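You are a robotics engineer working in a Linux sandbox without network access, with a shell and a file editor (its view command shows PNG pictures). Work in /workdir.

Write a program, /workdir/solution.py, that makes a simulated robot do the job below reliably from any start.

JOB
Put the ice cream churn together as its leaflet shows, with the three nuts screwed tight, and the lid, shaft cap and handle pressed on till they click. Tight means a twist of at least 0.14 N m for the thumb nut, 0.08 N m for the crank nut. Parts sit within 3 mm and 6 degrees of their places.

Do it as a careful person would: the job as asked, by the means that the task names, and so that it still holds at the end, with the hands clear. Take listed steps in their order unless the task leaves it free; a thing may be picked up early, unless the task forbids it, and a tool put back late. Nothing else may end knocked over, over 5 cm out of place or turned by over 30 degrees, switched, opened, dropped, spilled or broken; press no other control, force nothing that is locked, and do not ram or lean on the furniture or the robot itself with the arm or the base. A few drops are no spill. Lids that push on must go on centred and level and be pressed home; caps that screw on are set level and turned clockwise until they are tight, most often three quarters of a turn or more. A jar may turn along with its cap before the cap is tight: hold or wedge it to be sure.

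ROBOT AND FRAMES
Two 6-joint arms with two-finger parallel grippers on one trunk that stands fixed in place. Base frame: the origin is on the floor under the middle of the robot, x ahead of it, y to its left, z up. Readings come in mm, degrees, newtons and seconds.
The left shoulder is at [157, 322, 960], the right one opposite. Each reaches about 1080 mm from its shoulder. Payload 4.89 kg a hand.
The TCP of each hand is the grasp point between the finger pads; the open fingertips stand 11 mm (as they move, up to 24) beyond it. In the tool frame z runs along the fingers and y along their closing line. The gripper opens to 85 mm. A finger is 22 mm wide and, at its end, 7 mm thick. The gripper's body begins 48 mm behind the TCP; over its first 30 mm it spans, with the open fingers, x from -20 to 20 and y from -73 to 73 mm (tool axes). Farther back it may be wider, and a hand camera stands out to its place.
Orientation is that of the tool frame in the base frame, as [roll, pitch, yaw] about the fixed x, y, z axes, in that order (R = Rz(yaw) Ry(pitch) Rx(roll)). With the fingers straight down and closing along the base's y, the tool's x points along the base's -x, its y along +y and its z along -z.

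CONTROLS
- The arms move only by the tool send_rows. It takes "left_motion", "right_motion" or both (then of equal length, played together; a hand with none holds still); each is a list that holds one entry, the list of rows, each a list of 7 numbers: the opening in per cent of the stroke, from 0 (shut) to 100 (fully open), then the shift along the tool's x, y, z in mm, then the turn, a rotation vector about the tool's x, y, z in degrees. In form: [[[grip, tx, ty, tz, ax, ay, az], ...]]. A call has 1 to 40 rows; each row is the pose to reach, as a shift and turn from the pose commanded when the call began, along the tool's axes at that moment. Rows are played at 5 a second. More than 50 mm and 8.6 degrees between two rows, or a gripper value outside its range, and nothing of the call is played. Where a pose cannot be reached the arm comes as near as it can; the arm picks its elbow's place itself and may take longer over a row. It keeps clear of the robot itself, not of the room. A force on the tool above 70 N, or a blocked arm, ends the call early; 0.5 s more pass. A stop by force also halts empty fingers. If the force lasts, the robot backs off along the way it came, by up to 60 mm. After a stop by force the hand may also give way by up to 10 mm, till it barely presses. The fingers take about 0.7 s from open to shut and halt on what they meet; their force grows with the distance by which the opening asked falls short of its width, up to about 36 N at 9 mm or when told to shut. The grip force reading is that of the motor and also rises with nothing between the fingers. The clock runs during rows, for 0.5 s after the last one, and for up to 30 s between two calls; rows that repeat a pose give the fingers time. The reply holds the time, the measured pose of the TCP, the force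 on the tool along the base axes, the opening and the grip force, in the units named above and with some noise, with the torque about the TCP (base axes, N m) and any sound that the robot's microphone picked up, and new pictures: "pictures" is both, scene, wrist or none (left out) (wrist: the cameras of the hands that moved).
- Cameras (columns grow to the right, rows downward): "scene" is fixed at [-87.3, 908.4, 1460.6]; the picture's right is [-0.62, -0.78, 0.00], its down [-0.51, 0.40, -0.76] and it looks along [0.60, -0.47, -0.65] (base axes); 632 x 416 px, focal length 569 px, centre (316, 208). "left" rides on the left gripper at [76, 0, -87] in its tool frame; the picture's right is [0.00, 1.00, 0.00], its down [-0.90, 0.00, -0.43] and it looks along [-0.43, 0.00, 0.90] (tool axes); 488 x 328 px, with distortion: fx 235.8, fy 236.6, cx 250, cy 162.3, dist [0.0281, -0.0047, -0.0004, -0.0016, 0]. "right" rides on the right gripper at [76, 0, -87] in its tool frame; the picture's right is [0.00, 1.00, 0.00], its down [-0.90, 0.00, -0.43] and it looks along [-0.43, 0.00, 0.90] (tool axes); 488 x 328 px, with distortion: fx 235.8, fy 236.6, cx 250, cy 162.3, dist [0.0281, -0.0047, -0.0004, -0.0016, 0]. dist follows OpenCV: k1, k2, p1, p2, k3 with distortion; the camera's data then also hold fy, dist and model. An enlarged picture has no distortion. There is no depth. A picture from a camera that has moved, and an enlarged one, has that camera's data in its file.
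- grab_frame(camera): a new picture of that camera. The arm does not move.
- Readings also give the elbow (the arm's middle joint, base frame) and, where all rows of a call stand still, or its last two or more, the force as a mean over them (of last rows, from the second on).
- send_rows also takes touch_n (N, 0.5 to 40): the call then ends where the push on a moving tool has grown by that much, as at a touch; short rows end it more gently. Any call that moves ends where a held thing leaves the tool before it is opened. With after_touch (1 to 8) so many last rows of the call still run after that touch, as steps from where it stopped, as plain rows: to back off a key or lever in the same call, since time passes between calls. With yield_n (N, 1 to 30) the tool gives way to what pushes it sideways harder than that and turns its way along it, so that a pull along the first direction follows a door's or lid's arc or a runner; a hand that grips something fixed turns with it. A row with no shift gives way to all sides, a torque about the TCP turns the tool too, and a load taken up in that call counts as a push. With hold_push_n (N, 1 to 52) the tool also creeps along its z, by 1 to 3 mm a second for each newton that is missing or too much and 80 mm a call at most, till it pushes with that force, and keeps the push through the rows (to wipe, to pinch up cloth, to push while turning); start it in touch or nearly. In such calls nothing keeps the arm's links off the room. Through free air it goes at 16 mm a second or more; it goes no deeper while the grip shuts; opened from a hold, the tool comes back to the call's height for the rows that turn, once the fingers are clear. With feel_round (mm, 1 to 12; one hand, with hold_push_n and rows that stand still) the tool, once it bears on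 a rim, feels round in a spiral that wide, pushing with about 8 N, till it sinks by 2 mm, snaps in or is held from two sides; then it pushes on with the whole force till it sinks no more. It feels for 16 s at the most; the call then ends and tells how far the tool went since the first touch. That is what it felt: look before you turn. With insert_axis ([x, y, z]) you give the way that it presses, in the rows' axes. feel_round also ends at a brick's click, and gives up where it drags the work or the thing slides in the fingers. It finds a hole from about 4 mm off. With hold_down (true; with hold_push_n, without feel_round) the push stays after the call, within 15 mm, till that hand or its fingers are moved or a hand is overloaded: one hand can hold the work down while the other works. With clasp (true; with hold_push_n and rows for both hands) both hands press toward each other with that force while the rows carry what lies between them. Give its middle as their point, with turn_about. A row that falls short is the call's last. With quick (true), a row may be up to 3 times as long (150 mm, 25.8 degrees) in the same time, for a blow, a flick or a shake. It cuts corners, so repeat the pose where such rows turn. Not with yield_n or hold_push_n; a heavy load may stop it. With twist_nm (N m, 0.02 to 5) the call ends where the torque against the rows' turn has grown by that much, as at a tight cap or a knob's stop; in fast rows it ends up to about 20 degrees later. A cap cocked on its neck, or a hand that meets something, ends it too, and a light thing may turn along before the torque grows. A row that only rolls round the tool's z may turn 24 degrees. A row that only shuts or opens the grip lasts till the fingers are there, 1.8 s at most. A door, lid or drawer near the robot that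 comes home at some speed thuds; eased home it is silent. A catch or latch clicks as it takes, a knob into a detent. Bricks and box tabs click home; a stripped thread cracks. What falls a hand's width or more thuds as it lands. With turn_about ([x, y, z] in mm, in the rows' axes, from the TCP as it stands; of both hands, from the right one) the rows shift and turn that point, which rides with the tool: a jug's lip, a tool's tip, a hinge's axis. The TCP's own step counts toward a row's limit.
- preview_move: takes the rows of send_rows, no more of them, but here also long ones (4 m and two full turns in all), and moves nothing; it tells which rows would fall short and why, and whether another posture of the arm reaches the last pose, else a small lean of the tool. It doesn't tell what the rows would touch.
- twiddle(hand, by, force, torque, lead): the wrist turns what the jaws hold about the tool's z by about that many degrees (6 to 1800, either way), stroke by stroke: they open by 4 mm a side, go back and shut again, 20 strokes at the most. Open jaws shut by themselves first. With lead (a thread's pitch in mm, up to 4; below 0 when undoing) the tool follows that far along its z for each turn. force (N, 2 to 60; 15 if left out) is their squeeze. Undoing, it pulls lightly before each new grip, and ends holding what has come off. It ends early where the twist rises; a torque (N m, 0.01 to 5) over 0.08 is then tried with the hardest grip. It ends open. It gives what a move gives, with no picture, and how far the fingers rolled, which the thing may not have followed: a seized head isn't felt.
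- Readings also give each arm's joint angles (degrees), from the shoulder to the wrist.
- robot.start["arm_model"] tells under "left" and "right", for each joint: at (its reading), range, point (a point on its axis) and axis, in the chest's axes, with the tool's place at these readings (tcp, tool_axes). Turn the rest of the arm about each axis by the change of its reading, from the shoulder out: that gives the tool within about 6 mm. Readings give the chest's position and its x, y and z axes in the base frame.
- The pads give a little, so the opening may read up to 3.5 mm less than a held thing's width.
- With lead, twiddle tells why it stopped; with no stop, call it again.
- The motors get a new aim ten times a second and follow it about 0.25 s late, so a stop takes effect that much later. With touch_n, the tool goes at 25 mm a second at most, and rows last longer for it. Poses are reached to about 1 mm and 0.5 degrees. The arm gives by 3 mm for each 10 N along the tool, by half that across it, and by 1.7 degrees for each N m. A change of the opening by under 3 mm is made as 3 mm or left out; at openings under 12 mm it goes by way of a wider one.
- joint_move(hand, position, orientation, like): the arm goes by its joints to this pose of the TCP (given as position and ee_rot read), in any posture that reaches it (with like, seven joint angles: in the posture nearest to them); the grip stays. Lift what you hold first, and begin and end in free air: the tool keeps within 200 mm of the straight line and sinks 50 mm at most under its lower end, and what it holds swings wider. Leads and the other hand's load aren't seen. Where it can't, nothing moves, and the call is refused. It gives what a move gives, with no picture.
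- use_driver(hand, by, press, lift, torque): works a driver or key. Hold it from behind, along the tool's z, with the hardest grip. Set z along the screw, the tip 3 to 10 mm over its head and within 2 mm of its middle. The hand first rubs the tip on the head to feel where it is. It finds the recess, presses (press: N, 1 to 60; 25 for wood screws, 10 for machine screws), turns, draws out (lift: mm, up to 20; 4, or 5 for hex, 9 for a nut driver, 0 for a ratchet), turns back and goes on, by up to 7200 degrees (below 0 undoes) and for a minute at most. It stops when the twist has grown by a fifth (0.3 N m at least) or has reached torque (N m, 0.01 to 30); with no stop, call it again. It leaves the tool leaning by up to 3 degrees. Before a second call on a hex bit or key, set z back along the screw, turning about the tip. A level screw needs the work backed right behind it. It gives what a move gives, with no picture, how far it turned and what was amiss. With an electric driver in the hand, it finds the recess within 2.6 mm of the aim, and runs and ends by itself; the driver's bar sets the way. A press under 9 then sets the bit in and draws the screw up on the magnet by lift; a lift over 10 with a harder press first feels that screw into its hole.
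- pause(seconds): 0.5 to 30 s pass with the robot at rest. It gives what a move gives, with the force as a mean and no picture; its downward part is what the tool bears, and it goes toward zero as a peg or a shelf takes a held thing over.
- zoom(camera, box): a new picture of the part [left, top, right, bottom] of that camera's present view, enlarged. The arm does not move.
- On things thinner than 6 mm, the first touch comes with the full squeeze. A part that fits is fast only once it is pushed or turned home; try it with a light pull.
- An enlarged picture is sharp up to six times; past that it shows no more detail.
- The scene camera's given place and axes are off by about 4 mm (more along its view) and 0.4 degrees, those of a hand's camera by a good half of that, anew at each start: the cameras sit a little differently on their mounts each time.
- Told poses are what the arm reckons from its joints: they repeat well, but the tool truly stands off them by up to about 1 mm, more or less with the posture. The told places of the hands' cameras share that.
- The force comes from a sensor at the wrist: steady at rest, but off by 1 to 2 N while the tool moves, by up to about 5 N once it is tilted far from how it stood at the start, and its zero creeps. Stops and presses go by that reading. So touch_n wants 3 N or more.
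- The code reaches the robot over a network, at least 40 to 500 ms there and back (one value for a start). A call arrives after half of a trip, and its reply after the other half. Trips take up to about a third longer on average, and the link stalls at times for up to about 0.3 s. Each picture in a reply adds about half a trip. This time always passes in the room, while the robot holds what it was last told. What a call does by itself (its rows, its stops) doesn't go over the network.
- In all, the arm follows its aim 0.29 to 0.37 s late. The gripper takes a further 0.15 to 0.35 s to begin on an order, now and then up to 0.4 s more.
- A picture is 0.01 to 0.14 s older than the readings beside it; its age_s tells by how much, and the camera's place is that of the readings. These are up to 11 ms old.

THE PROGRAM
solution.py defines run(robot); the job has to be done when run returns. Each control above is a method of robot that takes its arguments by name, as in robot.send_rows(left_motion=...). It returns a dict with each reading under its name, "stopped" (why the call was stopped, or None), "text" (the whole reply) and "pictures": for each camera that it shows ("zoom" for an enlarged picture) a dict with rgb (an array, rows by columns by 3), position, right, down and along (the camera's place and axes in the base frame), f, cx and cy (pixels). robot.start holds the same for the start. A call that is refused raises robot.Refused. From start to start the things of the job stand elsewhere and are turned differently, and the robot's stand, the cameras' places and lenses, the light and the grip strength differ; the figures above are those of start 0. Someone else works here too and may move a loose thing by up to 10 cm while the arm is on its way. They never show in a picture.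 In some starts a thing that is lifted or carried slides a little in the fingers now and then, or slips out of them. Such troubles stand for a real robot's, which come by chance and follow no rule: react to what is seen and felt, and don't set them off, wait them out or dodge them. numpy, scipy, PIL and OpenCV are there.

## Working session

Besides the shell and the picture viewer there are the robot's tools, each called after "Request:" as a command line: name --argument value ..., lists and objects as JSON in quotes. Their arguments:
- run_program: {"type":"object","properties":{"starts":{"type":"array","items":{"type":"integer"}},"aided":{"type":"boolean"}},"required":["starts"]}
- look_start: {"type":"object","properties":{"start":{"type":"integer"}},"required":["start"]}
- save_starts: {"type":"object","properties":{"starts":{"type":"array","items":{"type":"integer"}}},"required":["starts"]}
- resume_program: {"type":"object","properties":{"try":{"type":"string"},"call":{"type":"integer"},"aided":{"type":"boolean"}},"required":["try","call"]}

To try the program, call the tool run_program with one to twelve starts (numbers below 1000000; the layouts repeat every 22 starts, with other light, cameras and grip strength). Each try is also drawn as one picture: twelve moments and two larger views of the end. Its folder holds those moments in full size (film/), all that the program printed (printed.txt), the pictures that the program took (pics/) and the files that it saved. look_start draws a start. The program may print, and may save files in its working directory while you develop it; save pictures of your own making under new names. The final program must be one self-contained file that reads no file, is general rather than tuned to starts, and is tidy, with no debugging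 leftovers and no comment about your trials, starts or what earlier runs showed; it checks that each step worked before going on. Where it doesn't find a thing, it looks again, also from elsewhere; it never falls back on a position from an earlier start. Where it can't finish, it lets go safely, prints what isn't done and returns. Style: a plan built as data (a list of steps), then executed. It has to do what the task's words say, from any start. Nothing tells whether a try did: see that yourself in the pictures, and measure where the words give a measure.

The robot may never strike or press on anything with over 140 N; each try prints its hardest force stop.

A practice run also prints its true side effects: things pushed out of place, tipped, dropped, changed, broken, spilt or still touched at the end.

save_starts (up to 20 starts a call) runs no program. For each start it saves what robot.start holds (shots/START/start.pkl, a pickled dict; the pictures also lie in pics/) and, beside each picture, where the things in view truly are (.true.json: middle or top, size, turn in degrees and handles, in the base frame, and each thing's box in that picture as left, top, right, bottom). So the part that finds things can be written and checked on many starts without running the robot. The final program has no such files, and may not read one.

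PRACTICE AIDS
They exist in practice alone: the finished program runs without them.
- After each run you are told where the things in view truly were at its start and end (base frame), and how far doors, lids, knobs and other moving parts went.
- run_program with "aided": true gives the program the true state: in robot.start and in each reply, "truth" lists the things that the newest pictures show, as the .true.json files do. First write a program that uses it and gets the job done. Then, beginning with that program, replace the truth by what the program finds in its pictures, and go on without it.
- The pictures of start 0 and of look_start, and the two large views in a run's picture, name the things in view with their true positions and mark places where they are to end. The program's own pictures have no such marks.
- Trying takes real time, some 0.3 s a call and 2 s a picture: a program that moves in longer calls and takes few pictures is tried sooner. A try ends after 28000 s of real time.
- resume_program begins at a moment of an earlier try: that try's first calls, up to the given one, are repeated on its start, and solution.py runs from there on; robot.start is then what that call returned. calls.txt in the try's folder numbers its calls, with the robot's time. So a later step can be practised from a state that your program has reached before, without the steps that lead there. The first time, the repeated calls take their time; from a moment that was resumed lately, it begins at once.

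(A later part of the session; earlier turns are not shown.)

```bash
cd /workdir && sed -n 250,470p dev/job.py
```

```text
        riders = self.riders(part)
        pose, score = find_part(part, views, self.table, self.hue, self.things(part, *riders), riders)
        note("pick_out", part.name, score, pose and pose.p, pose and pose.yaw, pose and pose.tilt, truth(self, part))  #DBG
        if score > least:
            if riders and abs(wrap(pose.yaw - part.pose.yaw)) > 90:
                pose = swung(pose, pose.p, 180)
            self.relocate(part, pose)
        return score > least

    def review(self, parts, views):
        """Check in the views that the parts are where they are thought to be, and follow those that have moved."""
        for part in parts:
            others = self.things(part)
            seen = best_views(views, part.middle, others, 3)
            if seen:
                pose, quality = fit(part.shape, part.pose, seen, (4, 4, 0.5, 0.01, 0.01, 4), others, (8, 5, 3))
                score = np.sqrt(quality * colour_match(part, pose, seen, self.hue, others))
                note("review", part.name, score, pose.p, truth(self, part))  #DBG
                if score > 0.5:
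                    self.relocate(part, pose)
                else:
                    self.pick_out(part, views, 0.6)

    def eyes_near(self, point):
        x, y, _ = self.table.inv()(point)
        return [(x - 130, y - 60, 400), (x - 130, y + 60, 400)]

    def scrutinise(self, part, middle):
        """Look closely at a place where a part seems to lie; tells whether it does."""
        views = self.views_round(middle, ball(middle, 1.2 * part.shape.size + 10), CLOSE_STATIONS, 3, self.things(part))
        keep(self, part, "close", views, middle)  #DBG
        pose, score = attitude(part, middle, views, self.hue, self.things(part)) if len(views) > 1 else (None, 0.0)
        note("scrutinise", part.name, score, len(views), pose and pose(part.shape.centre), pose and pose.tilt, truth(self, part))  #DBG
        if score > 0.4:
            self.relocate(part, pose)
        return score > 0.4

    def hunt(self, part):
        """Look for a part that is not where it was thought to be: nearby first, then from all over."""
        rounds, views, tried = [self.eyes_near(part.middle)] if part.pose else [], [], []
        part.astray = True
        for eyes in (*rounds, FRONT_EYES, SIDE_EYES):
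            views += self.survey_views(eyes)
            if part is self.tub:
                if self.pick_out(part, views, 0.45):
                    return
                continue
            self.review([self.tub, *self.loose()], views)
            keep(self, part, "wide", views, None)  #DBG
            middles = [pose(part.shape.centre) for pose in guesses(part, views, self.table, self.hue, self.things())]
            if self.try_places(part, middles, tried, 2) or eyes is FRONT_EYES and self.search_tub(part, tried):
                return
        raise Trouble(f"the {part.name} is nowhere to be seen")

    def try_places(self, part, middles, tried, count):
        """Scrutinise the first few of the places that are not among those tried; tells whether the part was there."""
        limit = len(tried) + count
        for middle in middles:
            if len(tried) < limit and all(np.linalg.norm(middle - other) > 0.5 * part.shape.size + 5 for other in tried):
                tried.append(middle)
                if self.scrutinise(part, middle):
                    return True
        return False

    def search_tub(self, part, tried):
        """Look for a part that may have fallen into the tub or onto the work."""
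        centre = self.tub.pose(UP * 120)
        views = self.views_round(centre, ball(centre, 110), TUB_STATIONS, 5)
        keep(self, part, "tub", views, None)  #DBG
        return self.try_places(part, perches(part, self.tub.pose, views, self.hue, self.things(), 6), tried, 3)

    def tub_outline(self):
        return self.tub.pose(self.tub.shape.corners * [1.12, 1.12, 1.05])

    def calibrate(self):
        """Learn how the hand camera sits, from views of the tub from several sides."""
        for attempt in range(3):
            if attempt or self.tub.astray:
                self.hunt(self.tub)
            centre = self.tub.pose(UP * 100)
            views = self.views_round(centre, self.tub_outline(), TUB_STATIONS, 5)
            mount, pose, misfit = calibrate(self.tub.shape, upright([*centre[:2], TABLE_Z], self.tub.pose.yaw), views)
            quality = min(fit(self.tub.shape, pose, [view], (0.1,) * 6, spans=(2,))[1] for view in views)
            note("calibrate", len(views), mount.p, rotvec(mount.R), pose.p, pose.yaw, misfit, quality)  #DBG
            if len(views) > 2 and misfit < 1 and quality > 0.45:
                self.arm.mount, self.tub.pose = mount, pose
                return
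        raise Trouble("the views of the tub do not agree")

    def sight(self, hover, *subjects):
        """Go to hover by way of a place beside it. For each set of points, views from both places."""
        marks, fingers = np.vstack(subjects), finger_shape(self.arm.width)

        def hidden(pose):
            return fingers.hides(pose.inv()(marks), CAMERA.p).mean()

        need = max(4, min(MARGIN, self.free(hover)) - 2)
        beside = [pose for pose in (hover @ Pose(shift) for shift in SIDESTEPS) if self.free(pose) > need]
        beside = [pose for _, pose in sorted(enumerate(beside), key=lambda pair: hidden(pair[1]) + 0.06 * pair[0])]
        views = []
        for station in (*beside[:1], hover):
            self.go(station)
            views.append([self.arm.look(points) for points in subjects])
        return [list(column) for column in zip(*views)]

    def measure(self, part, views, reach, turning, spread):
        """Fit a part within reach (mm) and turning (degrees) of its known pose. Returns the pose and its quality."""
        shape, others, standing = part.shape, self.things(part), part.pose.tilt < 20
        turning = min(turning, shape.period / 2) if standing else turning
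        poses = [swung(part.pose, part.middle, angle) for angle in np.arange(-(turning // 4), turning // 4 + 1) * 4]
        pose, _ = search(shape, poses, views, disc_of(reach, 1.0), 1.5, others)
        spread = (*spread[:5], spread[5] if turning else 0.01)
        if turning and standing and shape.period < 360:
            pose, _ = fit(shape, Pose(pose.p, part.pose.R), views, (*spread[:5], 0.01), others, (4,))
            pose = best_turn(shape, pose, views, turning, others)
        pose, quality = fit(shape, pose, views, spread, others)
        note("measure", part.name, quality, pose.p, pose.yaw, pose.tilt, "moved", pose.p - part.pose.p, wrap(pose.yaw - part.pose.yaw), truth(self, part))  #DBG
        show(part, pose, views, others)  #DBG
        return pose, quality

    def overhead(self, point):
        """A tool pose with the fingertips at a point and the most room, as near the present roll as can be."""
        poses = (Pose(point + UP * fingertip(12), tool_axes(self.arm.aim.yaw + 180 + angle))
                 for angle in sorted(range(-180, 180, 15), key=abs))
        return first_or_best(poses, self.free, 10)[0]

    def inspect(self, point, focus):
        """Go over a point of the work and measure the tub. Returns close views of the points in focus."""
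        for _ in range(2):
            local = self.tub.pose.inv()(np.vstack([point, focus]))
            hover, _ = first_or_best(filter(None, (self.overhead(point + UP * rise) for rise in (0, 15, 30))), self.free, 8)
            if hover is None:
                raise Trouble("the work is out of reach")
            whole, close = self.sight(hover, self.tub_outline(), focus)
            pose, quality = self.measure(self.tub, whole, 12, 14, (4, 4, 0.7, 0.01, 0.01, 3))
            if quality > 0.55:
                self.relocate(self.tub, pose)
                return close
            self.hunt(self.tub)
            point, focus = self.tub.pose(local[0]), self.tub.pose(local[1:])
        raise Trouble("the tub cannot be made out")


# ---------------------------------------------------------------- taking and carrying

class Grasp(NamedTuple):
    tool: Pose  # in the part's frame
    width: float
    line: float
    lean: float  # about the closing line; at 0 the hand comes from the part's top

    @property
    def gape(self):
        return min(STROKE, self.width + 18)


def grasps(part, grips, leans):
    """Grasps from above whose closing line is about level."""
    up, own = part.pose.R[2], boxes_of(part.shape, Pose())
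    for grip in grips:
        lines = (bearing(up) + 90, bearing(up) - 90) if grip.lines is ALL_ROUND and abs(up[2]) < 0.96 else grip.lines
        hand = hand_balls(min(STROKE, grip.width + 18))
        for line, lean in ((line, lean) for line in lines if abs(up @ heading(line)) < 0.35 for lean in leans):
            R = turn("z", line - 90) @ turn("y", lean) @ np.diag([-1.0, 1.0, -1.0])
            if up @ R[:, 2] < -0.45:
                contact = np.array([np.clip(-15 * up @ R[:, 0], -5, 5), 0, fingertip(grip.width) - grip.depth])
                tool = Pose([grip.along, 0, grip.height] + heading(line) * grip.aside - R @ contact, R)
                tips = (part.pose @ tool)([[x, y, fingertip(grip.width)] for x in (-11, 11) for y in (-grip.width / 2, grip.width / 2)])
                least = max(0.0, TABLE_Z + 2 - tips[:, 2].min())
                for rise in np.arange(least, max(least, 2.5) + 0.1, 1.2) if least < grip.depth + 2 else ():
                    if clearance(own, carried(hand, tool.shifted(up * rise))) > 0:
                        yield Grasp(tool.shifted(up * rise), grip.width, line, lean)
                        break


def approach(goal):
    """The poses from a hover down to a grasp."""
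    return [goal @ Pose([0, 0, -back]) for back in (55, 40, 25, 12, 0)]


def tipped(line, tip):
    """The axes of a part that is tipped from upright about a closing line."""
    return turn("y", tip) @ turn("z", 90 - line)


def releases(shape, line, lean):
    """Ways to let go of a part that is held so: its tip then, the tip at which it comes to rest, and its fall."""
    tips = np.arange(-180, 180)
    ups = np.outer(-np.sin(np.radians(tips)), heading(line - 90)) + np.outer(np.cos(np.radians(tips)), UP)
    heights = ups @ shape.bulk.mean(0) - (ups @ shape.corners.T).min(1)

    def settle(k):
        while heights[k] > min(heights[k - 1], heights[(k + 1) % 360]):
            k = min((k - 1) % 360, (k + 1) % 360, key=heights.__getitem__)
        return k

    allowed = np.flatnonzero(np.abs(wrap(tips + lean)) <= MOST_LEAN)
    for k in {*(k for k in allowed if settle(k) == k), min(allowed, key=lambda k: abs(tips[k]))}:
        rest = settle(k)
        if all(settle((k + side) % 360) == rest for side in (-8, 8)):
            yield tips[k], tips[rest], heights[k] - heights[rest]


class Handler(Scene):
    """Takes parts from the table and puts them down again."""

    def grasp_room(self, part, pose, grasp):
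        """How much room the hand has to take or leave a part at a pose, up to what is of use."""
        goal = pose @ grasp.tool
        poses = [*approach(goal), goal.shifted(20 * UP)]
        gap = self.arm.gap(poses, self.obstacles(part, sunk=10), hand_balls(grasp.gape))
        body = (goal(BODY[:, :3])[:, 2] - BODY[:, 3]).min() - TABLE_Z
        return min(gap, 10.0, body - 3, self.arm.spare(*poses))

    def spots(self, part, near, pull):
        """Free places on the table within easy reach, the best first; each mm from near costs pull mm of room."""
        boxes, rated = self.obstacles(part)[1:], []
        for x in range(-240, 20, 30):
            for y in range(-300, 301, 30):
                spot = self.table([x, y, 0])
                balls = np.array([[*(spot + UP * z), part.shape.size * 0.5 + z / 2] for z in (10, 60, 110, 160)])
```

```bash
cd /workdir && sed -n 470,690p dev/job.py
```

```text
                balls = np.array([[*(spot + UP * z), part.shape.size * 0.5 + z / 2] for z in (10, 60, 110, 160)])
                if 400 < np.linalg.norm(level(spot - self.arm.base)) < 800:
                    rated.append((min(clearance(boxes, balls), 35) - pull * np.linalg.norm(level(spot - near)) - (x < -220) * 8, spot))
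        return [spot for _, spot in sorted(rated, key=lambda pair: -pair[0])]

    def place_for(self, part, grasp, stance):
        """A free place where the part, held so, can be left in this stance, if lying with its top toward the arm; or None."""
        roll = self.arm.roll(part.pose @ grasp.tool)

        def merit(place):
            room, facing = self.grasp_room(part, place, grasp), place.R[:, 2] @ unit(level(self.arm.base - place.p))
            return room + 3 * facing - abs(self.arm.roll(place @ grasp.tool) - roll) / 100 if room > 5 else -np.inf

        for spot in self.spots(part, part.middle, 0.025)[:6]:
            place, _ = first_or_best((upright(spot, yaw) @ stance for yaw in range(0, 360, 20)), merit, np.inf)
            if place:
                return place
        return None

    def locate(self, part, grasp):
        """Look at a loose part from over a grasp. Tells whether it lies so that the grasp will do."""
        before = part.pose
        self.spread(grasp.gape)
        (views,) = self.sight(approach(before @ grasp.tool)[0], ball(part.middle, part.shape.size + 8))
        rocking = 0.01 if before.tilt < 0.1 else 2.0
        pose, quality = self.measure(part, views, 8, 16, (4, 4, 1.0, rocking, rocking, 5))
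        colour = colour_match(part, pose, views[-1:], self.hue, self.things(part))
        note("colour", colour)  #DBG
        if quality < (0.55 if colour < 0.15 or part is self.tub else 0.4):
            part.astray = True
            return False
        self.relocate(part, pose)
        return apart(pose @ grasp.tool, before @ grasp.tool)[0] < 10 and self.grasp_room(part, pose, grasp) > 1

    def back_off(self, by=55):
        """Draw the hand back along its fingers, as far as it reaches."""
        arm = self.arm
        while by > 5 and arm.spare(arm.aim @ Pose([0, 0, -by])) < 2:
            by -= 5
        self.move(arm.line(arm.aim, arm.aim @ Pose([0, 0, -by]), step=25, eased=True))
        arm.aim = arm.pose

    def lift_clear(self):
        """Raise the held part till it is clear of what it stood on or in."""
        arm = self.arm
        rises = [rise for rise in range(CARRY_HEIGHTS[0], 140, 5) if arm.spare(arm.aim.shifted(UP * rise)) > 0] or [10]
        rise = next((rise for rise in rises if self.free(arm.aim.shifted(UP * rise)) > 4), rises[0])
        self.move(arm.line(arm.aim, arm.aim.shifted(UP * rise), step=10))
        arm.aim = arm.pose

    def close_on(self, part, grasp):
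        """Go down to a part that has just been located and close the fingers on it."""
        arm, goal = self.arm, part.pose @ grasp.tool
        if arm.play(arm.path(arm.aim, approach(goal)[1], goal, step=5, swing=5), touch_n=5):
            part.astray = True
            raise Trouble(f"the fingers met something on their way to the {part.name}")
        arm.grip(0)
        note("take", part.name, arm.opening, (arm.pose.inv() @ part.pose).p - grasp.tool.inv().p, grasp.lean, truth(self, part))  #DBG
        if not -4.5 < arm.opening - grasp.width < 3:
            arm.grip(grasp.gape)
            part.astray = True
            raise Trouble(f"the fingers missed the {part.name}")

    def take(self, part, grasp):
        self.close_on(part, grasp)
        hold, contact = self.arm.pose.inv() @ part.pose, grasp.tool([0, 0, fingertip(grasp.width) - 5])
        hold.p[1] -= hold(contact)[1]  # the fingers draw it to their middle
        self.held, self.hold, self.held_width, part.mounted = part, hold, self.arm.opening, False
        sabotage(self)  #DBG
        self.lift_clear()
        self.check_hold()

    def check_hold(self):
        """Look at the part in the hand and note how it sits."""
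        arm, shape = self.arm, self.held.shape
        view = arm.look((arm.pose @ self.hold)(ball(shape.centre, shape.size + 6)))
        pose, spin = view.tool @ self.hold, 2.0 if shape.period else 0.01
        firm, quality = fit(shape, pose, [view], (0.3, 0.3, 0.5, 0.3, 0.5, spin), axes=view.tool.R)
        slid, slid_quality = fit(shape, pose, [view], (4, 0.3, 4, 0.3, 5, spin), spans=(20, 12, 6, 4, 2), axes=view.tool.R)
        note("hold", self.held.name, *[(round(q, 2), (view.tool.inv() @ p).p - self.hold.p, rotvec((view.tool.inv() @ p).R @ self.hold.R.T)) for p, q in ((firm, quality), (slid, slid_quality))])  #DBG
        shifted = np.linalg.norm(slid(shape.centre) - firm(shape.centre)) > 1.5 or apart(slid, firm)[1] > 2
        self.hold = view.tool.inv() @ (slid if shifted and slid_quality > quality - 0.02 or slid_quality > quality + 0.1 else firm)
        show(self.held, view.tool @ self.hold, [view], ())  #DBG

    def let_go(self, slack):
        part = self.held
        part.pose, self.held = self.arm.pose @ self.hold, None
        self.arm.grip(min(STROKE, self.held_width + slack))

    def lower(self, goal, touch=4.0, step=2.5):
        """Go straight to a pose unless the hand meets something first; tells whether it did."""
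        arm = self.arm
        step = max(step, np.linalg.norm(goal.p - arm.aim.p) / 39)
        return bool(self.move(arm.line(arm.aim, goal, step=step, swing=3), touch_n=touch))

    def set_down(self, place):
        """Stand the held part on the table."""
        part = self.held
        self.go((place @ self.hold.inv()).shifted(CARRY_HEIGHTS[0] * UP))
        self.check_hold()
        self.lower((place @ self.hold.inv()).shifted(-5 * UP))
        self.let_go(18)
        part.pose = place
        self.back_off()

    def put_aside(self):
        """Leave the held part on a free place, upright if the hand can do that."""
        part, tool = self.held, self.hold.inv()
        part.pose, grasp = self.arm.pose @ self.hold, Grasp(tool, self.held_width, 0, 0)
        place = self.place_for(part, grasp, Pose()) or self.place_for(part, grasp, part.resting(part.pose.R))
        if place is None:
            raise Trouble(f"there is no free place for the {part.name}")
        self.set_down(place)

    def shunt(self, part):
        """Try to move a part within easy reach and upright, or nearer to that. Tells whether there is a grasp for it."""
        options = []
        for grasp in grasps(part, part.grips, range(-180, 180, 10)):
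            room = self.grasp_room(part, part.pose, grasp)
            for tip, rest, fall in releases(part.shape, grasp.line, grasp.lean) if room > 2 else ():
                lean = max(180 - (part.pose @ grasp.tool).tilt, abs(wrap(tip + grasp.lean)))
                spare_grip = grasp.width != part.grip.width
                options.append((room - lean / 6 - abs(rest) / 5 - fall / 4 - 3 * spare_grip, grasp, tip, rest))
        for _, grasp, tip, rest in sorted(options, key=lambda option: -option[0])[:12]:
            place = self.place_for(part, grasp, part.resting(tipped(grasp.line, tip)))
            if place:
                note("shunt", part.name, part.pose.tilt, grasp.width, grasp.line, grasp.lean, tip, rest)  #DBG
                if self.locate(part, grasp):
                    self.take(part, grasp)
                    self.set_down(place)
                    part.astray = tip != rest
                return True
        return False

    def tub_reach(self, pose):
        """The reach to spare over both posts of a tub that stands so."""
        tops = pose([[-76, 0, 218], [76, 0, 218]])
        return self.arm.spare(*[Pose(top, tool_axes(bearing(self.arm.base - top))) for top in tops])

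    def tub_place(self, crowding):
        """A place near the tub's that is within reach and leaves room round the crowding parts, or None."""
        tub, boxes = self.tub, self.obstacles(self.tub, *self.riders(self.tub))[1:]
        columns = np.vstack([carried(part.shape.balls[::4], part.pose) for part in crowding]) * [1, 1, 0, 0] + [0, 0, TABLE_Z + 85, 0]

        def rim_gap(point):
            return clearance(boxes, np.array([[*(point + UP * z), 58 + z / 20] for z in (10, 70)]))

        def merit(pose):
            x, y, _ = self.table.inv()(pose.p)
            swept = min(rim_gap(tub.pose.p + (pose.p - tub.pose.p) * share) for share in (0.4, 0.7, 1))
            if self.tub_reach(pose) < 3 or swept < min(4, rim_gap(tub.pose.p)) or not (-200 < x < 0 and abs(y) < 250):
                return -np.inf
            distance, angle = apart(pose, tub.pose)
            return min(clearance(boxes_of(tub.shape, pose), columns), 40) - distance / 3 - angle / 10

        return first_or_best((swung(tub.pose, tub.pose.p, angle).shifted(reach * heading(way)) for angle in (0, 25, -25)
                              for reach in (25, 35, 45, 60, 80, 110, 140) for way in range(0, 360, 15)), merit, np.inf)[0]

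    def slide_tub(self, crowding):
        """Slide the tub by its wall to a better place."""
        arm, tub, place = self.arm, self.tub, self.tub_place(crowding)
        grasp, room = first_or_best(grasps(tub, tub.grips, (0, 15, -15, 30, -30)) if place else (), lambda grasp: min(
            self.grasp_room(tub, tub.pose, grasp), self.grasp_room(tub, place, grasp)), 8)
        if room < 2:
            raise Trouble("the tub cannot be moved to a better place")
        if self.locate(tub, grasp):
            self.close_on(tub, grasp)
            hold = arm.aim.inv() @ tub.pose
            arm.play(arm.line(arm.aim, place @ hold.inv(), step=4, swing=3), touch_n=15)
            self.relocate(tub, upright([*(arm.aim @ hold).p[:2], TABLE_Z], (arm.aim @ hold).yaw))
            arm.grip(grasp.gape)
            self.back_off()
            self.inspect(tub.pose(UP * 190), self.tub_outline())

    def make_room(self, part):
        """Move away what stands nearest to a part that the hand cannot get at."""
        balls = carried(part.shape.balls, part.pose)
        balls = np.vstack([balls + [0, 0, rise, rise / 3] for rise in (0, 40, 80)])
        gaps = {other: clearance(boxes_of(other.shape, other.pose), balls) for other in (self.tub, *self.loose(part))}
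        for other in sorted((other for other in gaps if gaps[other] < 35), key=gaps.get):
            if other is self.tub:
                return self.slide_tub([part])
            if self.shunt(other):
                return None
        part.astray = True
        raise Trouble(f"the {part.name} cannot be taken where it lies")


# ---------------------------------------------------------------- putting together

class Fitter(Handler):
    """Carries out the steps of the plan."""

    def seats(self, step):
        base = self.parts[step.onto].pose
        return [upright(base(step.seat), yaw) for yaw in step.yaws(self.parts)]

    def seat_room(self, step, goal):
        """How much room the hand has over a seat, up to what is of use."""
        part = self.parts[step.part]
        poses = [goal.shifted(UP * rise) for rise in np.linspace(5, step.entry + 22, 5)]
        gap = self.arm.gap(poses, self.obstacles(part), hand_balls(min(STROKE, part.grip.width + 9)))
        return min(gap, 6.0, self.arm.spare(*poses) / 2)

    def best_seat(self, step, hold, roll):
        """The seat that suits this hold best, coming from this roll of the wrist, and its merit."""
        def merit(seat):
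            goal = seat @ hold.inv()
            room = self.seat_room(step, goal)
            pin_near = unit(level(self.arm.base - seat.p)) @ seat.R[:, 0] if step.yaws is across_tub else 0
            return room + 3 * pin_near - abs(self.arm.roll(goal) - roll) / 300 if room > 1 else -np.inf
        return first_or_best(self.seats(step), merit, np.inf)

    def direct_grasp(self, step, part):
        """The best grasp from the part's top that also serves to mount it, or None."""
        best, now = (-np.inf, None), self.arm.roll(self.arm.aim)
        for grasp in grasps(part, [part.grip], [0]) if part.pose.tilt < 25 else ():
            room, roll = self.grasp_room(part, part.pose, grasp), self.arm.roll(part.pose @ grasp.tool)
            merit = room - abs(roll - now) / 300 - abs(roll) / 200
            if room > 1.5 and merit + 9 > best[0]:
                best = max(best, (merit + self.best_seat(step, grasp.tool.inv(), roll)[1], grasp), key=lambda pair: pair[0])
```

```bash
cd /workdir && cat dev/arm.py dev/dbg.py dev/build.py dev/v.sh
```

```text
# ---------------------------------------------------------------- the arm

CAMERA = Pose([76, 0, -87], np.array([[0, -0.9026, -0.4305], [1, 0, 0], [0, -0.4305, 0.9026]]))
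BODY = np.array([(0, -20, -74, 24), (0, 20, -74, 24), (0, 0, -105, 39), (0, 0, -150, 42), (0, 0, -200, 42),
                 (-48, 0, -84, 24), (56, 0, -102, 16), (88, 0, -88, 26)], float)  # balls, as in hand_balls
STROKE = 85.0
GIVE = 0.33  # mm that the arm gives along the tool for each newton


class Trouble(Exception):
    """Something did not work; the message says how."""


def fingertip(width):
    """How far the fingertips stand beyond the TCP at this opening."""
    return np.sqrt(57 ** 2 - ((width - 12) / 2) ** 2) - 33.1


def tool_axes(yaw):
    """Fingers down, with the camera looking along yaw."""
    return turn("z", yaw) @ np.diag([-1.0, 1.0, -1.0])


def gaze(eye, target, yaw, below=12.0):
    """The tool pose whose camera is at eye and sees the target so many degrees below its picture's middle."""
    z = unit(np.asarray(target, float) - eye)
    x = unit(heading(yaw + 90) - z * (heading(yaw + 90) @ z))
    return Pose(eye, np.stack([x, np.cross(z, x), z], 1) @ turn("x", -below)) @ CAMERA.inv()


def finger_shape(width):
    """The fingers in the tool frame, as far as they block the hand camera's view."""
    g, t = width / 2, fingertip(width)
    pieces = ((g, g + 7.5, 11.3, t - 38, t), (g + 7, g + 15, 8.5, t - 38, t - 4), (g + 1, g + 22, 14, t - 50, t - 36),
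              (g / 2 + 4, g + 35, 20, t - 70, t - 43))
    return Shape([block(*piece, yaw) for piece in pieces for yaw in (90, -90)], 360)


def hand_balls(width):
    """Balls (x, y, z, radius) in the tool frame that cover the gripper and its camera."""
    g, t = width / 2, fingertip(width)
    finger = [(x, g + 3.5, t - h, 3.5) for x in (-7.5, 0, 7.5) for h in (3.5, 10, 18, 26, 34)]
    finger += [(x, g + y, t - 1, 1) for x in (-10, 10) for y in (1, 6)]
    finger += [(x, g + 9, t - h, 5) for x in (-3, 3) for h in (11, 20, 28, 35)]
    finger += [(x, g + y, t - h, 7) for x in (-6, 6) for y, h in ((12, 43), (21, 49), (28, 50))]
    finger += [(0, g / 2 + 16, t - 62, 16), (0, g / 2 + 38, t - 70, 10), (0, g / 5 + 50, t - 90, 14)]
    return np.vstack([[(x, side * y, z, r) for x, y, z, r in finger for side in (-1, 1)], BODY])


def travel_balls(width):
    """The same, with the space between the fingers filled."""
    between = [(0, y, fingertip(width) - 11, 11) for y in np.linspace(-width / 2, width / 2, 7) * max(0, 1 - 8 / max(width, 1))]
    return np.vstack([hand_balls(width), between])


def carried(balls, pose):
    return np.c_[pose(balls[:, :3]), balls[:, 3]]


def box(pose, x, y, z, rounding=0.0, wall=1e4):
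    """An obstacle from its ranges in a frame, widened in the plane by rounding; a tube if its wall is thin."""
    ranges = np.array([x, y, z], float)
    return pose @ Pose(ranges.mean(1)), np.diff(ranges)[:, 0] / 2, rounding, wall


def boxes_of(shape, pose):
    """The obstacles that stand for a shape."""
    boxes = []
    for solid in shape.solids:
        frame, heights = pose @ Pose([*solid.at, 0]), (solid.z0, solid.z1)
        if solid.hollow:
            continue
        if solid.outline is not None and len(solid.outline) == 4:
            x, y = solid.offsets[:2]
            boxes.append(box(frame @ upright((0, 0, 0), bearing(solid.normals[0])), (-x, x), (-y, y), heights))
        else:
            bores = [hole.reach for hole in shape.solids if hole.hollow and hole.z1 == solid.z1 and hole.reach > 20]
            boxes.append(box(frame, (0, 0), (0, 0), heights, solid.reach, *[solid.reach - bore for bore in bores]))
    return boxes


def clearance(boxes, balls):
    """The least gap between the obstacles and the balls."""
    balls = balls.reshape(-1, 4)
    low, high = (balls[:, :3] - balls[:, 3:]).min(0), (balls[:, :3] + balls[:, 3:]).max(0)
    least = 60.0
    for pose, half, rounding, wall in boxes:
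        if np.linalg.norm(pose.p - np.clip(pose.p, low, high)) - np.linalg.norm(half) - rounding < least:
            q = np.abs((balls[:, :3] - pose.p) @ pose.R) - half
            side = np.hypot(*np.maximum(q[:, :2], 0).T) + np.minimum(q[:, :2].max(1), 0) - rounding
            side = np.maximum(side, -side - wall)
            gap = np.hypot(np.maximum(side, 0), np.maximum(q[:, 2], 0)) + np.minimum(np.maximum(side, q[:, 2]), 0)
            least = min(least, (gap - balls[:, 3]).min())
    return least


class Arm:
    """One arm: its kinematics, its readings and its moves. aim is the pose last commanded."""

    UPPER, FORE, SIDE, WRIST, TOOL, ROLL = 425.0, 392.0, 134.0, 100.0, 242.0, 173.0

    def __init__(self, robot, name):
        self.robot, self.name = robot, name
        model = robot.start["arm_model"][name]
        self.base = np.array(model["point"][0]) + np.round(robot.start["chest position"])
        self.side = np.sign(model["axis"][0][2])
        self.lens = robot.start["pictures"][name]
        self.mount, self.width, self.sounds = Pose(), STROKE, ""
        self.read(robot.start)
        self.aim = self.pose

    def read(self, reply):
        self.reply = reply
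        self.pose = Pose(reply[self.name + "_position"], turn("xyz", reply[self.name + "_ee_rot"]))
        self.opening = reply[self.name + "_opening"]
        self.force = np.array(reply.get(self.name + "_mean force", reply[self.name + "_ft_force"]))
        self.moment = np.array(reply[self.name + "_moment"])
        self.sounds += " ".join(line for line in reply.get("text", "").splitlines() if line.startswith("heard"))

    def frame(self, p, z):
        """For TCPs p with fingers along z: the wrist's middle, the arm plane's axes and the wrist link."""
        wrist = p - self.TOOL * z
        flat = wrist - self.base
        swing = np.arctan2(flat[..., 1], flat[..., 0]) - self.side * np.arcsin(
            np.minimum(self.SIDE / np.hypot(flat[..., 0], flat[..., 1]), 1))
        ahead = np.stack([np.cos(swing), np.sin(swing), 0 * swing], -1)
        left = np.cross(UP, ahead)
        return wrist, ahead, left, unit(np.cross(z, left))

    def roll(self, pose):
        """The last joint's angle: 0 with the camera toward the shoulder, growing anticlockwise from above."""
        link = self.frame(pose.p, pose.R[:, 2])[3]
        return float(np.degrees(np.arctan2(link @ -pose.R[:, 1], link @ -pose.R[:, 0])))

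    def links(self, poses):
        """The least reach to spare over the poses (below 0 out of reach), and balls that cover the arm."""
        p, R = np.array([pose.p for pose in poses]), np.array([pose.R for pose in poses])
        z = R[:, :, 2]
        wrist, ahead, left, link = self.frame(p, z)
        out = self.side * left
        hub = wrist - self.WRIST * link - self.SIDE * out
        span = np.linalg.norm(hub - self.base, axis=1)
        line = unit(hub - self.base)
        along = np.minimum((span ** 2 + self.UPPER ** 2 - self.FORE ** 2) / (2 * span), self.UPPER)
        elbow = self.base + line * along[:, None] + np.cross(line, left) * np.sqrt(self.UPPER ** 2 - along ** 2)[:, None]
        roll = np.degrees(np.arctan2(-(link * R[:, :, 1]).sum(1), -(link * R[:, :, 0]).sum(1)))
        spare = np.minimum.reduce([self.UPPER + self.FORE - 3 - span, span - 170, 10 * (self.ROLL - np.abs(roll)),
                                   1000 * (0.9 - np.abs((z * left).sum(1))), 1000 * ((link * ahead).sum(1) + 0.6)])
        chains = [(self.base + 138 * out, elbow + 138 * out, 66, 6), (elbow + 138 * out, elbow, 68, 3),
                  (elbow, hub, 52, 8), (hub - 15 * out, hub + self.SIDE * out, 52, 4),
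                  (hub + self.SIDE * out - 20 * link, wrist, 52, 4), (wrist - 20 * z, wrist, 52, 1)]
        balls = [np.c_[a + (b - a) * share, np.full(len(p), radius)]
                 for a, b, radius, count in chains for share in np.linspace(0, 1, count)]
        return spare.min(), np.stack(balls, 1)

    def spare(self, *poses):
        return self.links(poses)[0]

    def gap(self, poses, boxes, hand, pads=0.0):
        """The least gap to the obstacles over the poses, less a pad for each; -inf out of reach. hand: its balls."""
        spare, links = self.links(poses)
        if spare < 0:
            return -np.inf
        grown = np.reshape(pads, (-1, 1, 1)) * [0, 0, 0, 1]
        return min(clearance(boxes, np.array([carried(hand, pose) for pose in poses]) + grown), clearance(boxes, links + grown))

    def line(self, a, b, step=44.0, swing=7.5, eased=False):
        """Poses on a straight way from a to b that keeps the last joint within its range."""
        za, zb = a.R[:, 2], b.R[:, 2]
        roll_a, roll_b = self.roll(a), self.roll(b)
        count = int(max(1, np.ceil(np.linalg.norm(b.p - a.p) / step)))
        while True:
            share = np.linspace(0, 1, count + 1)[:, None]
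            if eased:
                share = share - 0.12 * np.sin(2 * np.pi * share)
            p, z = a.p + (b.p - a.p) * share, unit(za + (zb - za) * share)
            link, roll = self.frame(p, z)[3], np.radians(roll_a + (roll_b - roll_a) * share)
            x = -link * np.cos(roll) + np.cross(z, link) * np.sin(roll)
            R = np.stack([x, np.cross(z, x), z], -1)
            turns = np.degrees(Rotation.from_matrix(R[:-1].transpose(0, 2, 1) @ R[1:]).magnitude())
            excess = max(turns.max() / swing, np.linalg.norm(np.diff(p, axis=0), axis=1).max() / step)
            if excess <= 1.001 or count > 300:
                return [Pose(*pair) for pair in zip(p[1:], R[1:])]
            count = max(count + 1, int(count * excess))

    def path(self, *stations, **pace):
        return [pose for a, b in zip(stations, stations[1:]) for pose in self.line(a, b, **pace)]

    def play(self, poses, widths=None, **options):
        """Send the poses as rows, in as many calls as it takes. Returns why it stopped, or None."""
        widths = [self.width] * len(poses) if widths is None else widths
        for first in range(0, len(poses), 40):
            back, part = self.aim.inv(), poses[first:first + 40]
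            rows = [[float(np.clip(100 * width / STROKE, 0, 100)), *map(float, step.p), *map(float, rotvec(step.R))]
                    for width, step in zip(widths[first:], (back @ pose for pose in part))]
            try:
                self.read(self.robot.send_rows(**{self.name + "_motion": [rows]}, **options))
            except self.robot.Refused as refusal:
                raise Trouble(f"a move was refused ({refusal})") from None
            stopped, way = self.reply["stopped"], [self.aim, *part]
            self.aim, self.width = part[-1], widths[first + len(part) - 1]
            if stopped:
                way = [blend(a, b, k / 12) for a, b in zip(way, way[1:]) for k in range(13)]
                self.aim = min(way, key=lambda pose: np.hypot(*apart(pose, self.pose)))
            log(self, rows, options)  #DBG
            if stopped and "row's line" not in stopped:
                self.wait()
                self.aim = self.pose
            if stopped:
                return stopped
        return None

    def grip(self, width):
        return self.play([self.aim] * 2, [width] * 2)

    def wait(self):
        self.read(self.robot.pause(seconds=0.5))
        log(self, [], "wait")  #DBG


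    def zoom(self, middle, half):
        """An enlarged view round a pixel of this hand's camera; half is its size as a share of the picture's."""
        size = np.array(np.shape(self.lens["rgb"])[1::-1])
        half = np.clip(half, 0.083, 0.48) * size
        middle = np.clip(middle * size, half, size - half)
        reply = self.robot.zoom(camera=self.name, box=[float(v) for v in (*(middle - half), *(middle + half))])
        view = View(reply["pictures"]["zoom"], self.mount)
        view.tool = view.told @ CAMERA.inv()
        view.blockers = [(finger_shape(self.opening), view.tool)]
        return view

    def look(self, points):
        """An enlarged view that takes in the points."""
        local = (self.pose @ CAMERA @ self.mount).inv()(points)
        flat = local[:, :2] / np.maximum(local[:, 2:], 10)
        bulge = 1 + self.lens.get("dist", [0])[0] * np.minimum((flat ** 2).sum(1, keepdims=True), 2)
        pixels = flat * bulge * self.lens["f"] + [self.lens["cx"], self.lens["cy"]]
        shares = np.clip(pixels / np.shape(self.lens["rgb"])[1::-1], 0, 1)
        return self.zoom((shares.min(0) + shares.max(0)) / 2, np.ptp(shares, axis=0).max() / 2)


import pickle,time,base64,os
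np.set_printoptions(suppress=True,precision=2,linewidth=250)
RESUME=None
T0=time.time()
def _f(v): return f'{v:.2f}' if isinstance(v,(float,np.floating)) else str(v)
def note(*a):
    with open('moves.txt','a') as f: print('>>',*map(_f,a),file=f)
def log(arm,rows,options):
    r=arm.reply; h=arm.name
    extra=' | '.join(l for l in r['text'].split('\n') if not l.startswith(('time_s','left_','right_','chest','left joints allow','right joints allow')))
    extra=extra.replace("the force on the tool changed by as much as was asked; the commanded pose now lies on the row's line, as far along as the tool got",'touch')
    with open('moves.txt','a') as f:
        print('#',getattr(arm.robot,'_n',''),'t',r['time_s'],h[0],len(rows),options or '','p',arm.pose.p,'r',round(arm.roll(arm.pose)),'e',(arm.pose.p-arm.aim.p).round(1),rotvec(arm.pose.R@arm.aim.R.T).round(1),'F',arm.force.round(1),'M',arm.moment,'w',round(arm.width,1),arm.opening,extra,file=f)
LAST={}
def truth(scene,part):
    names={'tub':'churn tub','canister':'churn canister','dasher':'churn dasher','bridge':'gear bridge','crank':'churn crank','lid':'canister lid','handle':'crank handle'}
    l=[t for t in LAST.get('truth') or [] if t['name']==names.get(part.kind,part.kind)]
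    if not l: return ''
    ref=(scene.arm.pose@scene.hold).p if part is scene.held else part.pose.p if part.pose else np.zeros(3)
    t=min(l,key=lambda t:np.linalg.norm(np.array(t['centre'])-ref))
    return f"TRUE{t['centre']} y{t['yaw']} t{t['tilt']} z{t['foot_top_z'][0]}"
def spy(robot):
    for name in ('zoom','send_rows','pause','twiddle','grab_frame'):
        def wrapped(*a,_f=getattr(robot,name),**k):
            r=(DROPS and _drop(_f,k)) or _f(*a,**k)
            if r.get('truth'): LAST['truth']=r['truth']
            return r
        try: setattr(robot,name,wrapped)
        except Exception as e: print('spy',e)
def show(part,pose,views,others):
    ims=[]
    for v in views:
        im=v.rgb.copy()
        for u,w in v.outline(part.shape,pose,6,others)[1]: im[int(round(w)),int(round(u))]=(255,0,255); im[int(round(w)),min(int(round(u))+1,v.width-1)]=(255,0,255)
        ims.append(im[::-1,::-1,::-1])
    LAST['k']=LAST.get('k',0)+1
    cv2.imwrite(f"fit_{LAST['k']:03d}_{part.name.replace(' ','_')}.jpg",np.hstack(ims)); note('  pic',LAST['k'])
def _enc(v): return ('P',v.p,v.R) if isinstance(v,Pose) else v
def _dec(v): return Pose(v[1],v[2]) if isinstance(v,tuple) and len(v)==3 and isinstance(v[0],str) and v[0]=='P' else v
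def mark(label,s):
    if 'spied' not in LAST: LAST['spied']=1; spy(s.arm.robot)
    n=getattr(s.arm.robot,'_n',0)
    st=dict(scene={k:_enc(v) for k,v in vars(s).items() if k not in('arm','helper','parts','tub','held')},held=s.held and s.held.name,
        parts={k:{a:_enc(b) for a,b in vars(p).items() if a not in('shape','grip','grips','rests','tint','shade')} for k,p in s.parts.items()},
        arms={a:{k:(_enc(v) if k!='lens' else dict(v,rgb=np.shape(v['rgb']))) for k,v in vars(getattr(s,a)).items() if k not in('robot','reply')} for a in('arm','helper')})
    pickle.dump(st,open(f"state_{n}.pkl",'wb')); note('=====',label,'call',n,'real',round(time.time()-T0),'cpu',round(time.process_time()))
def resumed(robot):
    st=pickle.loads(base64.b64decode(RESUME)); s=Fitter.__new__(Fitter)
    vars(s).update({k:_dec(v) for k,v in st['scene'].items()}); s.parts={}
    for k,d in st['parts'].items(): s.parts[k]=Part(k); vars(s.parts[k]).update({'astray':d['pose'] is None,**{a:_dec(b) for a,b in d.items()}})
    s.tub=s.parts['tub']; s.held=st['held'] and s.parts[st['held']]
    for a,d in st['arms'].items():
        arm=Arm.__new__(Arm); vars(arm).update({k:_dec(v) for k,v in d.items()}); arm.lens['rgb']=np.zeros(arm.lens['rgb'],np.uint8); arm.robot=robot; arm.reply=robot.start; setattr(s,a,arm)
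    return s

DROPS=0
def keep(s,part,label,views,middle):
    n=getattr(s.arm.robot,'_n',0)
    vs=[dict(jpg=cv2.imencode('.png',v.rgb)[1],f=v.f,centre=v.centre,cam=_enc(v.camera),tool=_enc(v.tool),opening=s.arm.opening) for v in views]
    pickle.dump(dict(views=vs,middle=middle,name=part.name,label=label,hue=s.hue,table=_enc(s.table),leaflet=_enc(s.leaflet),truth=LAST.get('truth'),
        parts={k:(_enc(p.pose),p.mounted,p.astray) for k,p in s.parts.items()}),open(f"keep_{n:04d}_{label}.pkl",'wb'))
def sabotage(s):
    """practice only: open the fingers somewhere on the way"""
    if not DROPS: return
    rng=LAST.setdefault('rng',np.random.default_rng(int(abs(s.table.p.sum())*100)+DROPS))
    done=LAST.setdefault('dropped',set()); LAST['fuse']=None
    if s.held.name not in done: LAST['fuse']=rng.uniform(40,190),rng.uniform(0,1)<.45,rng.uniform(0,110); LAST['scene']=s
def _drop(f,k):
    s=LAST.get('scene')
    if not(LAST.get('fuse') and s.held and k.get('quick') and k.get('left_motion')): return None
    h,late,d=LAST['fuse']; rows=k['left_motion'][0]; ps=[s.arm.aim@Pose(r[1:4],from_rotvec(r[4:]))@s.hold for r in rows]
    if ps[-1].p[2]<800: return None
    hit=[i for i,p in enumerate(ps) if (np.linalg.norm(level(p.p-ps[-1].p))<d+25 and p.p[2]>ps[-1].p[2]-10 if late else p.p[2]>min(740+h,ps[-1].p[2]-10))]
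    i=hit[0]; g=min(100,(s.held_width+12)/.85); LAST['fuse']=None; LAST['dropped'].add(s.held.name); note('DROP',s.held.name,s.tub.pose.inv()(ps[i].p))
    f(**dict(k,left_motion=[rows[:i+1]+[[g]+rows[i][1:]]])); r=f(left_motion=[[[0.]*7]*2])
    r['stopped']='the held thing left the tool'; return r
"""build.py [final] [state.pkl] [extra.py]"""
import sys,base64
a=sys.argv[1:]; final='final' in a
src=''.join(open(f'/workdir/dev/{n}.py').read() for n in ['vis','parts','find','arm']+([] if final else ['dbg'])+['job'])
if final: src=''.join(l for l in src.splitlines(True) if '#DBG' not in l)
for x in a:
    if x.endswith('.pkl'): src=src.replace('RESUME=None','RESUME='+repr(base64.b64encode(open(x,'rb').read())))
    if x.startswith('drops'): src=src.replace('DROPS=0','DROPS='+x[5:])
    if x.endswith('.py'): src+='\n\n'+open(x).read()
compile(src,'solution.py','exec'); open('/workdir/solution.py','w').write(src); print(len(src.splitlines()),'lines')
#!/bin/bash
# v.sh run from to [all] : condensed log
awk "/$2/,/$3/" /workdir/runs/$1/moves.txt | grep -v ' pic ' | { [ -n "$4" ] && cat || grep '^>>'; } | sed -e 's/array(//g; s/stopped in row \([0-9]*\) (left hand): the torque.*one/TWIST\1/; s/stopped in row \([0-9]*\) (left hand): /stop\1 /; s/\.0\([], ]\)/\1/g; s/  */ /g; s/^>> //; s/ 0.00 0.00 / /' | cut -c1-${W:-200}
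```

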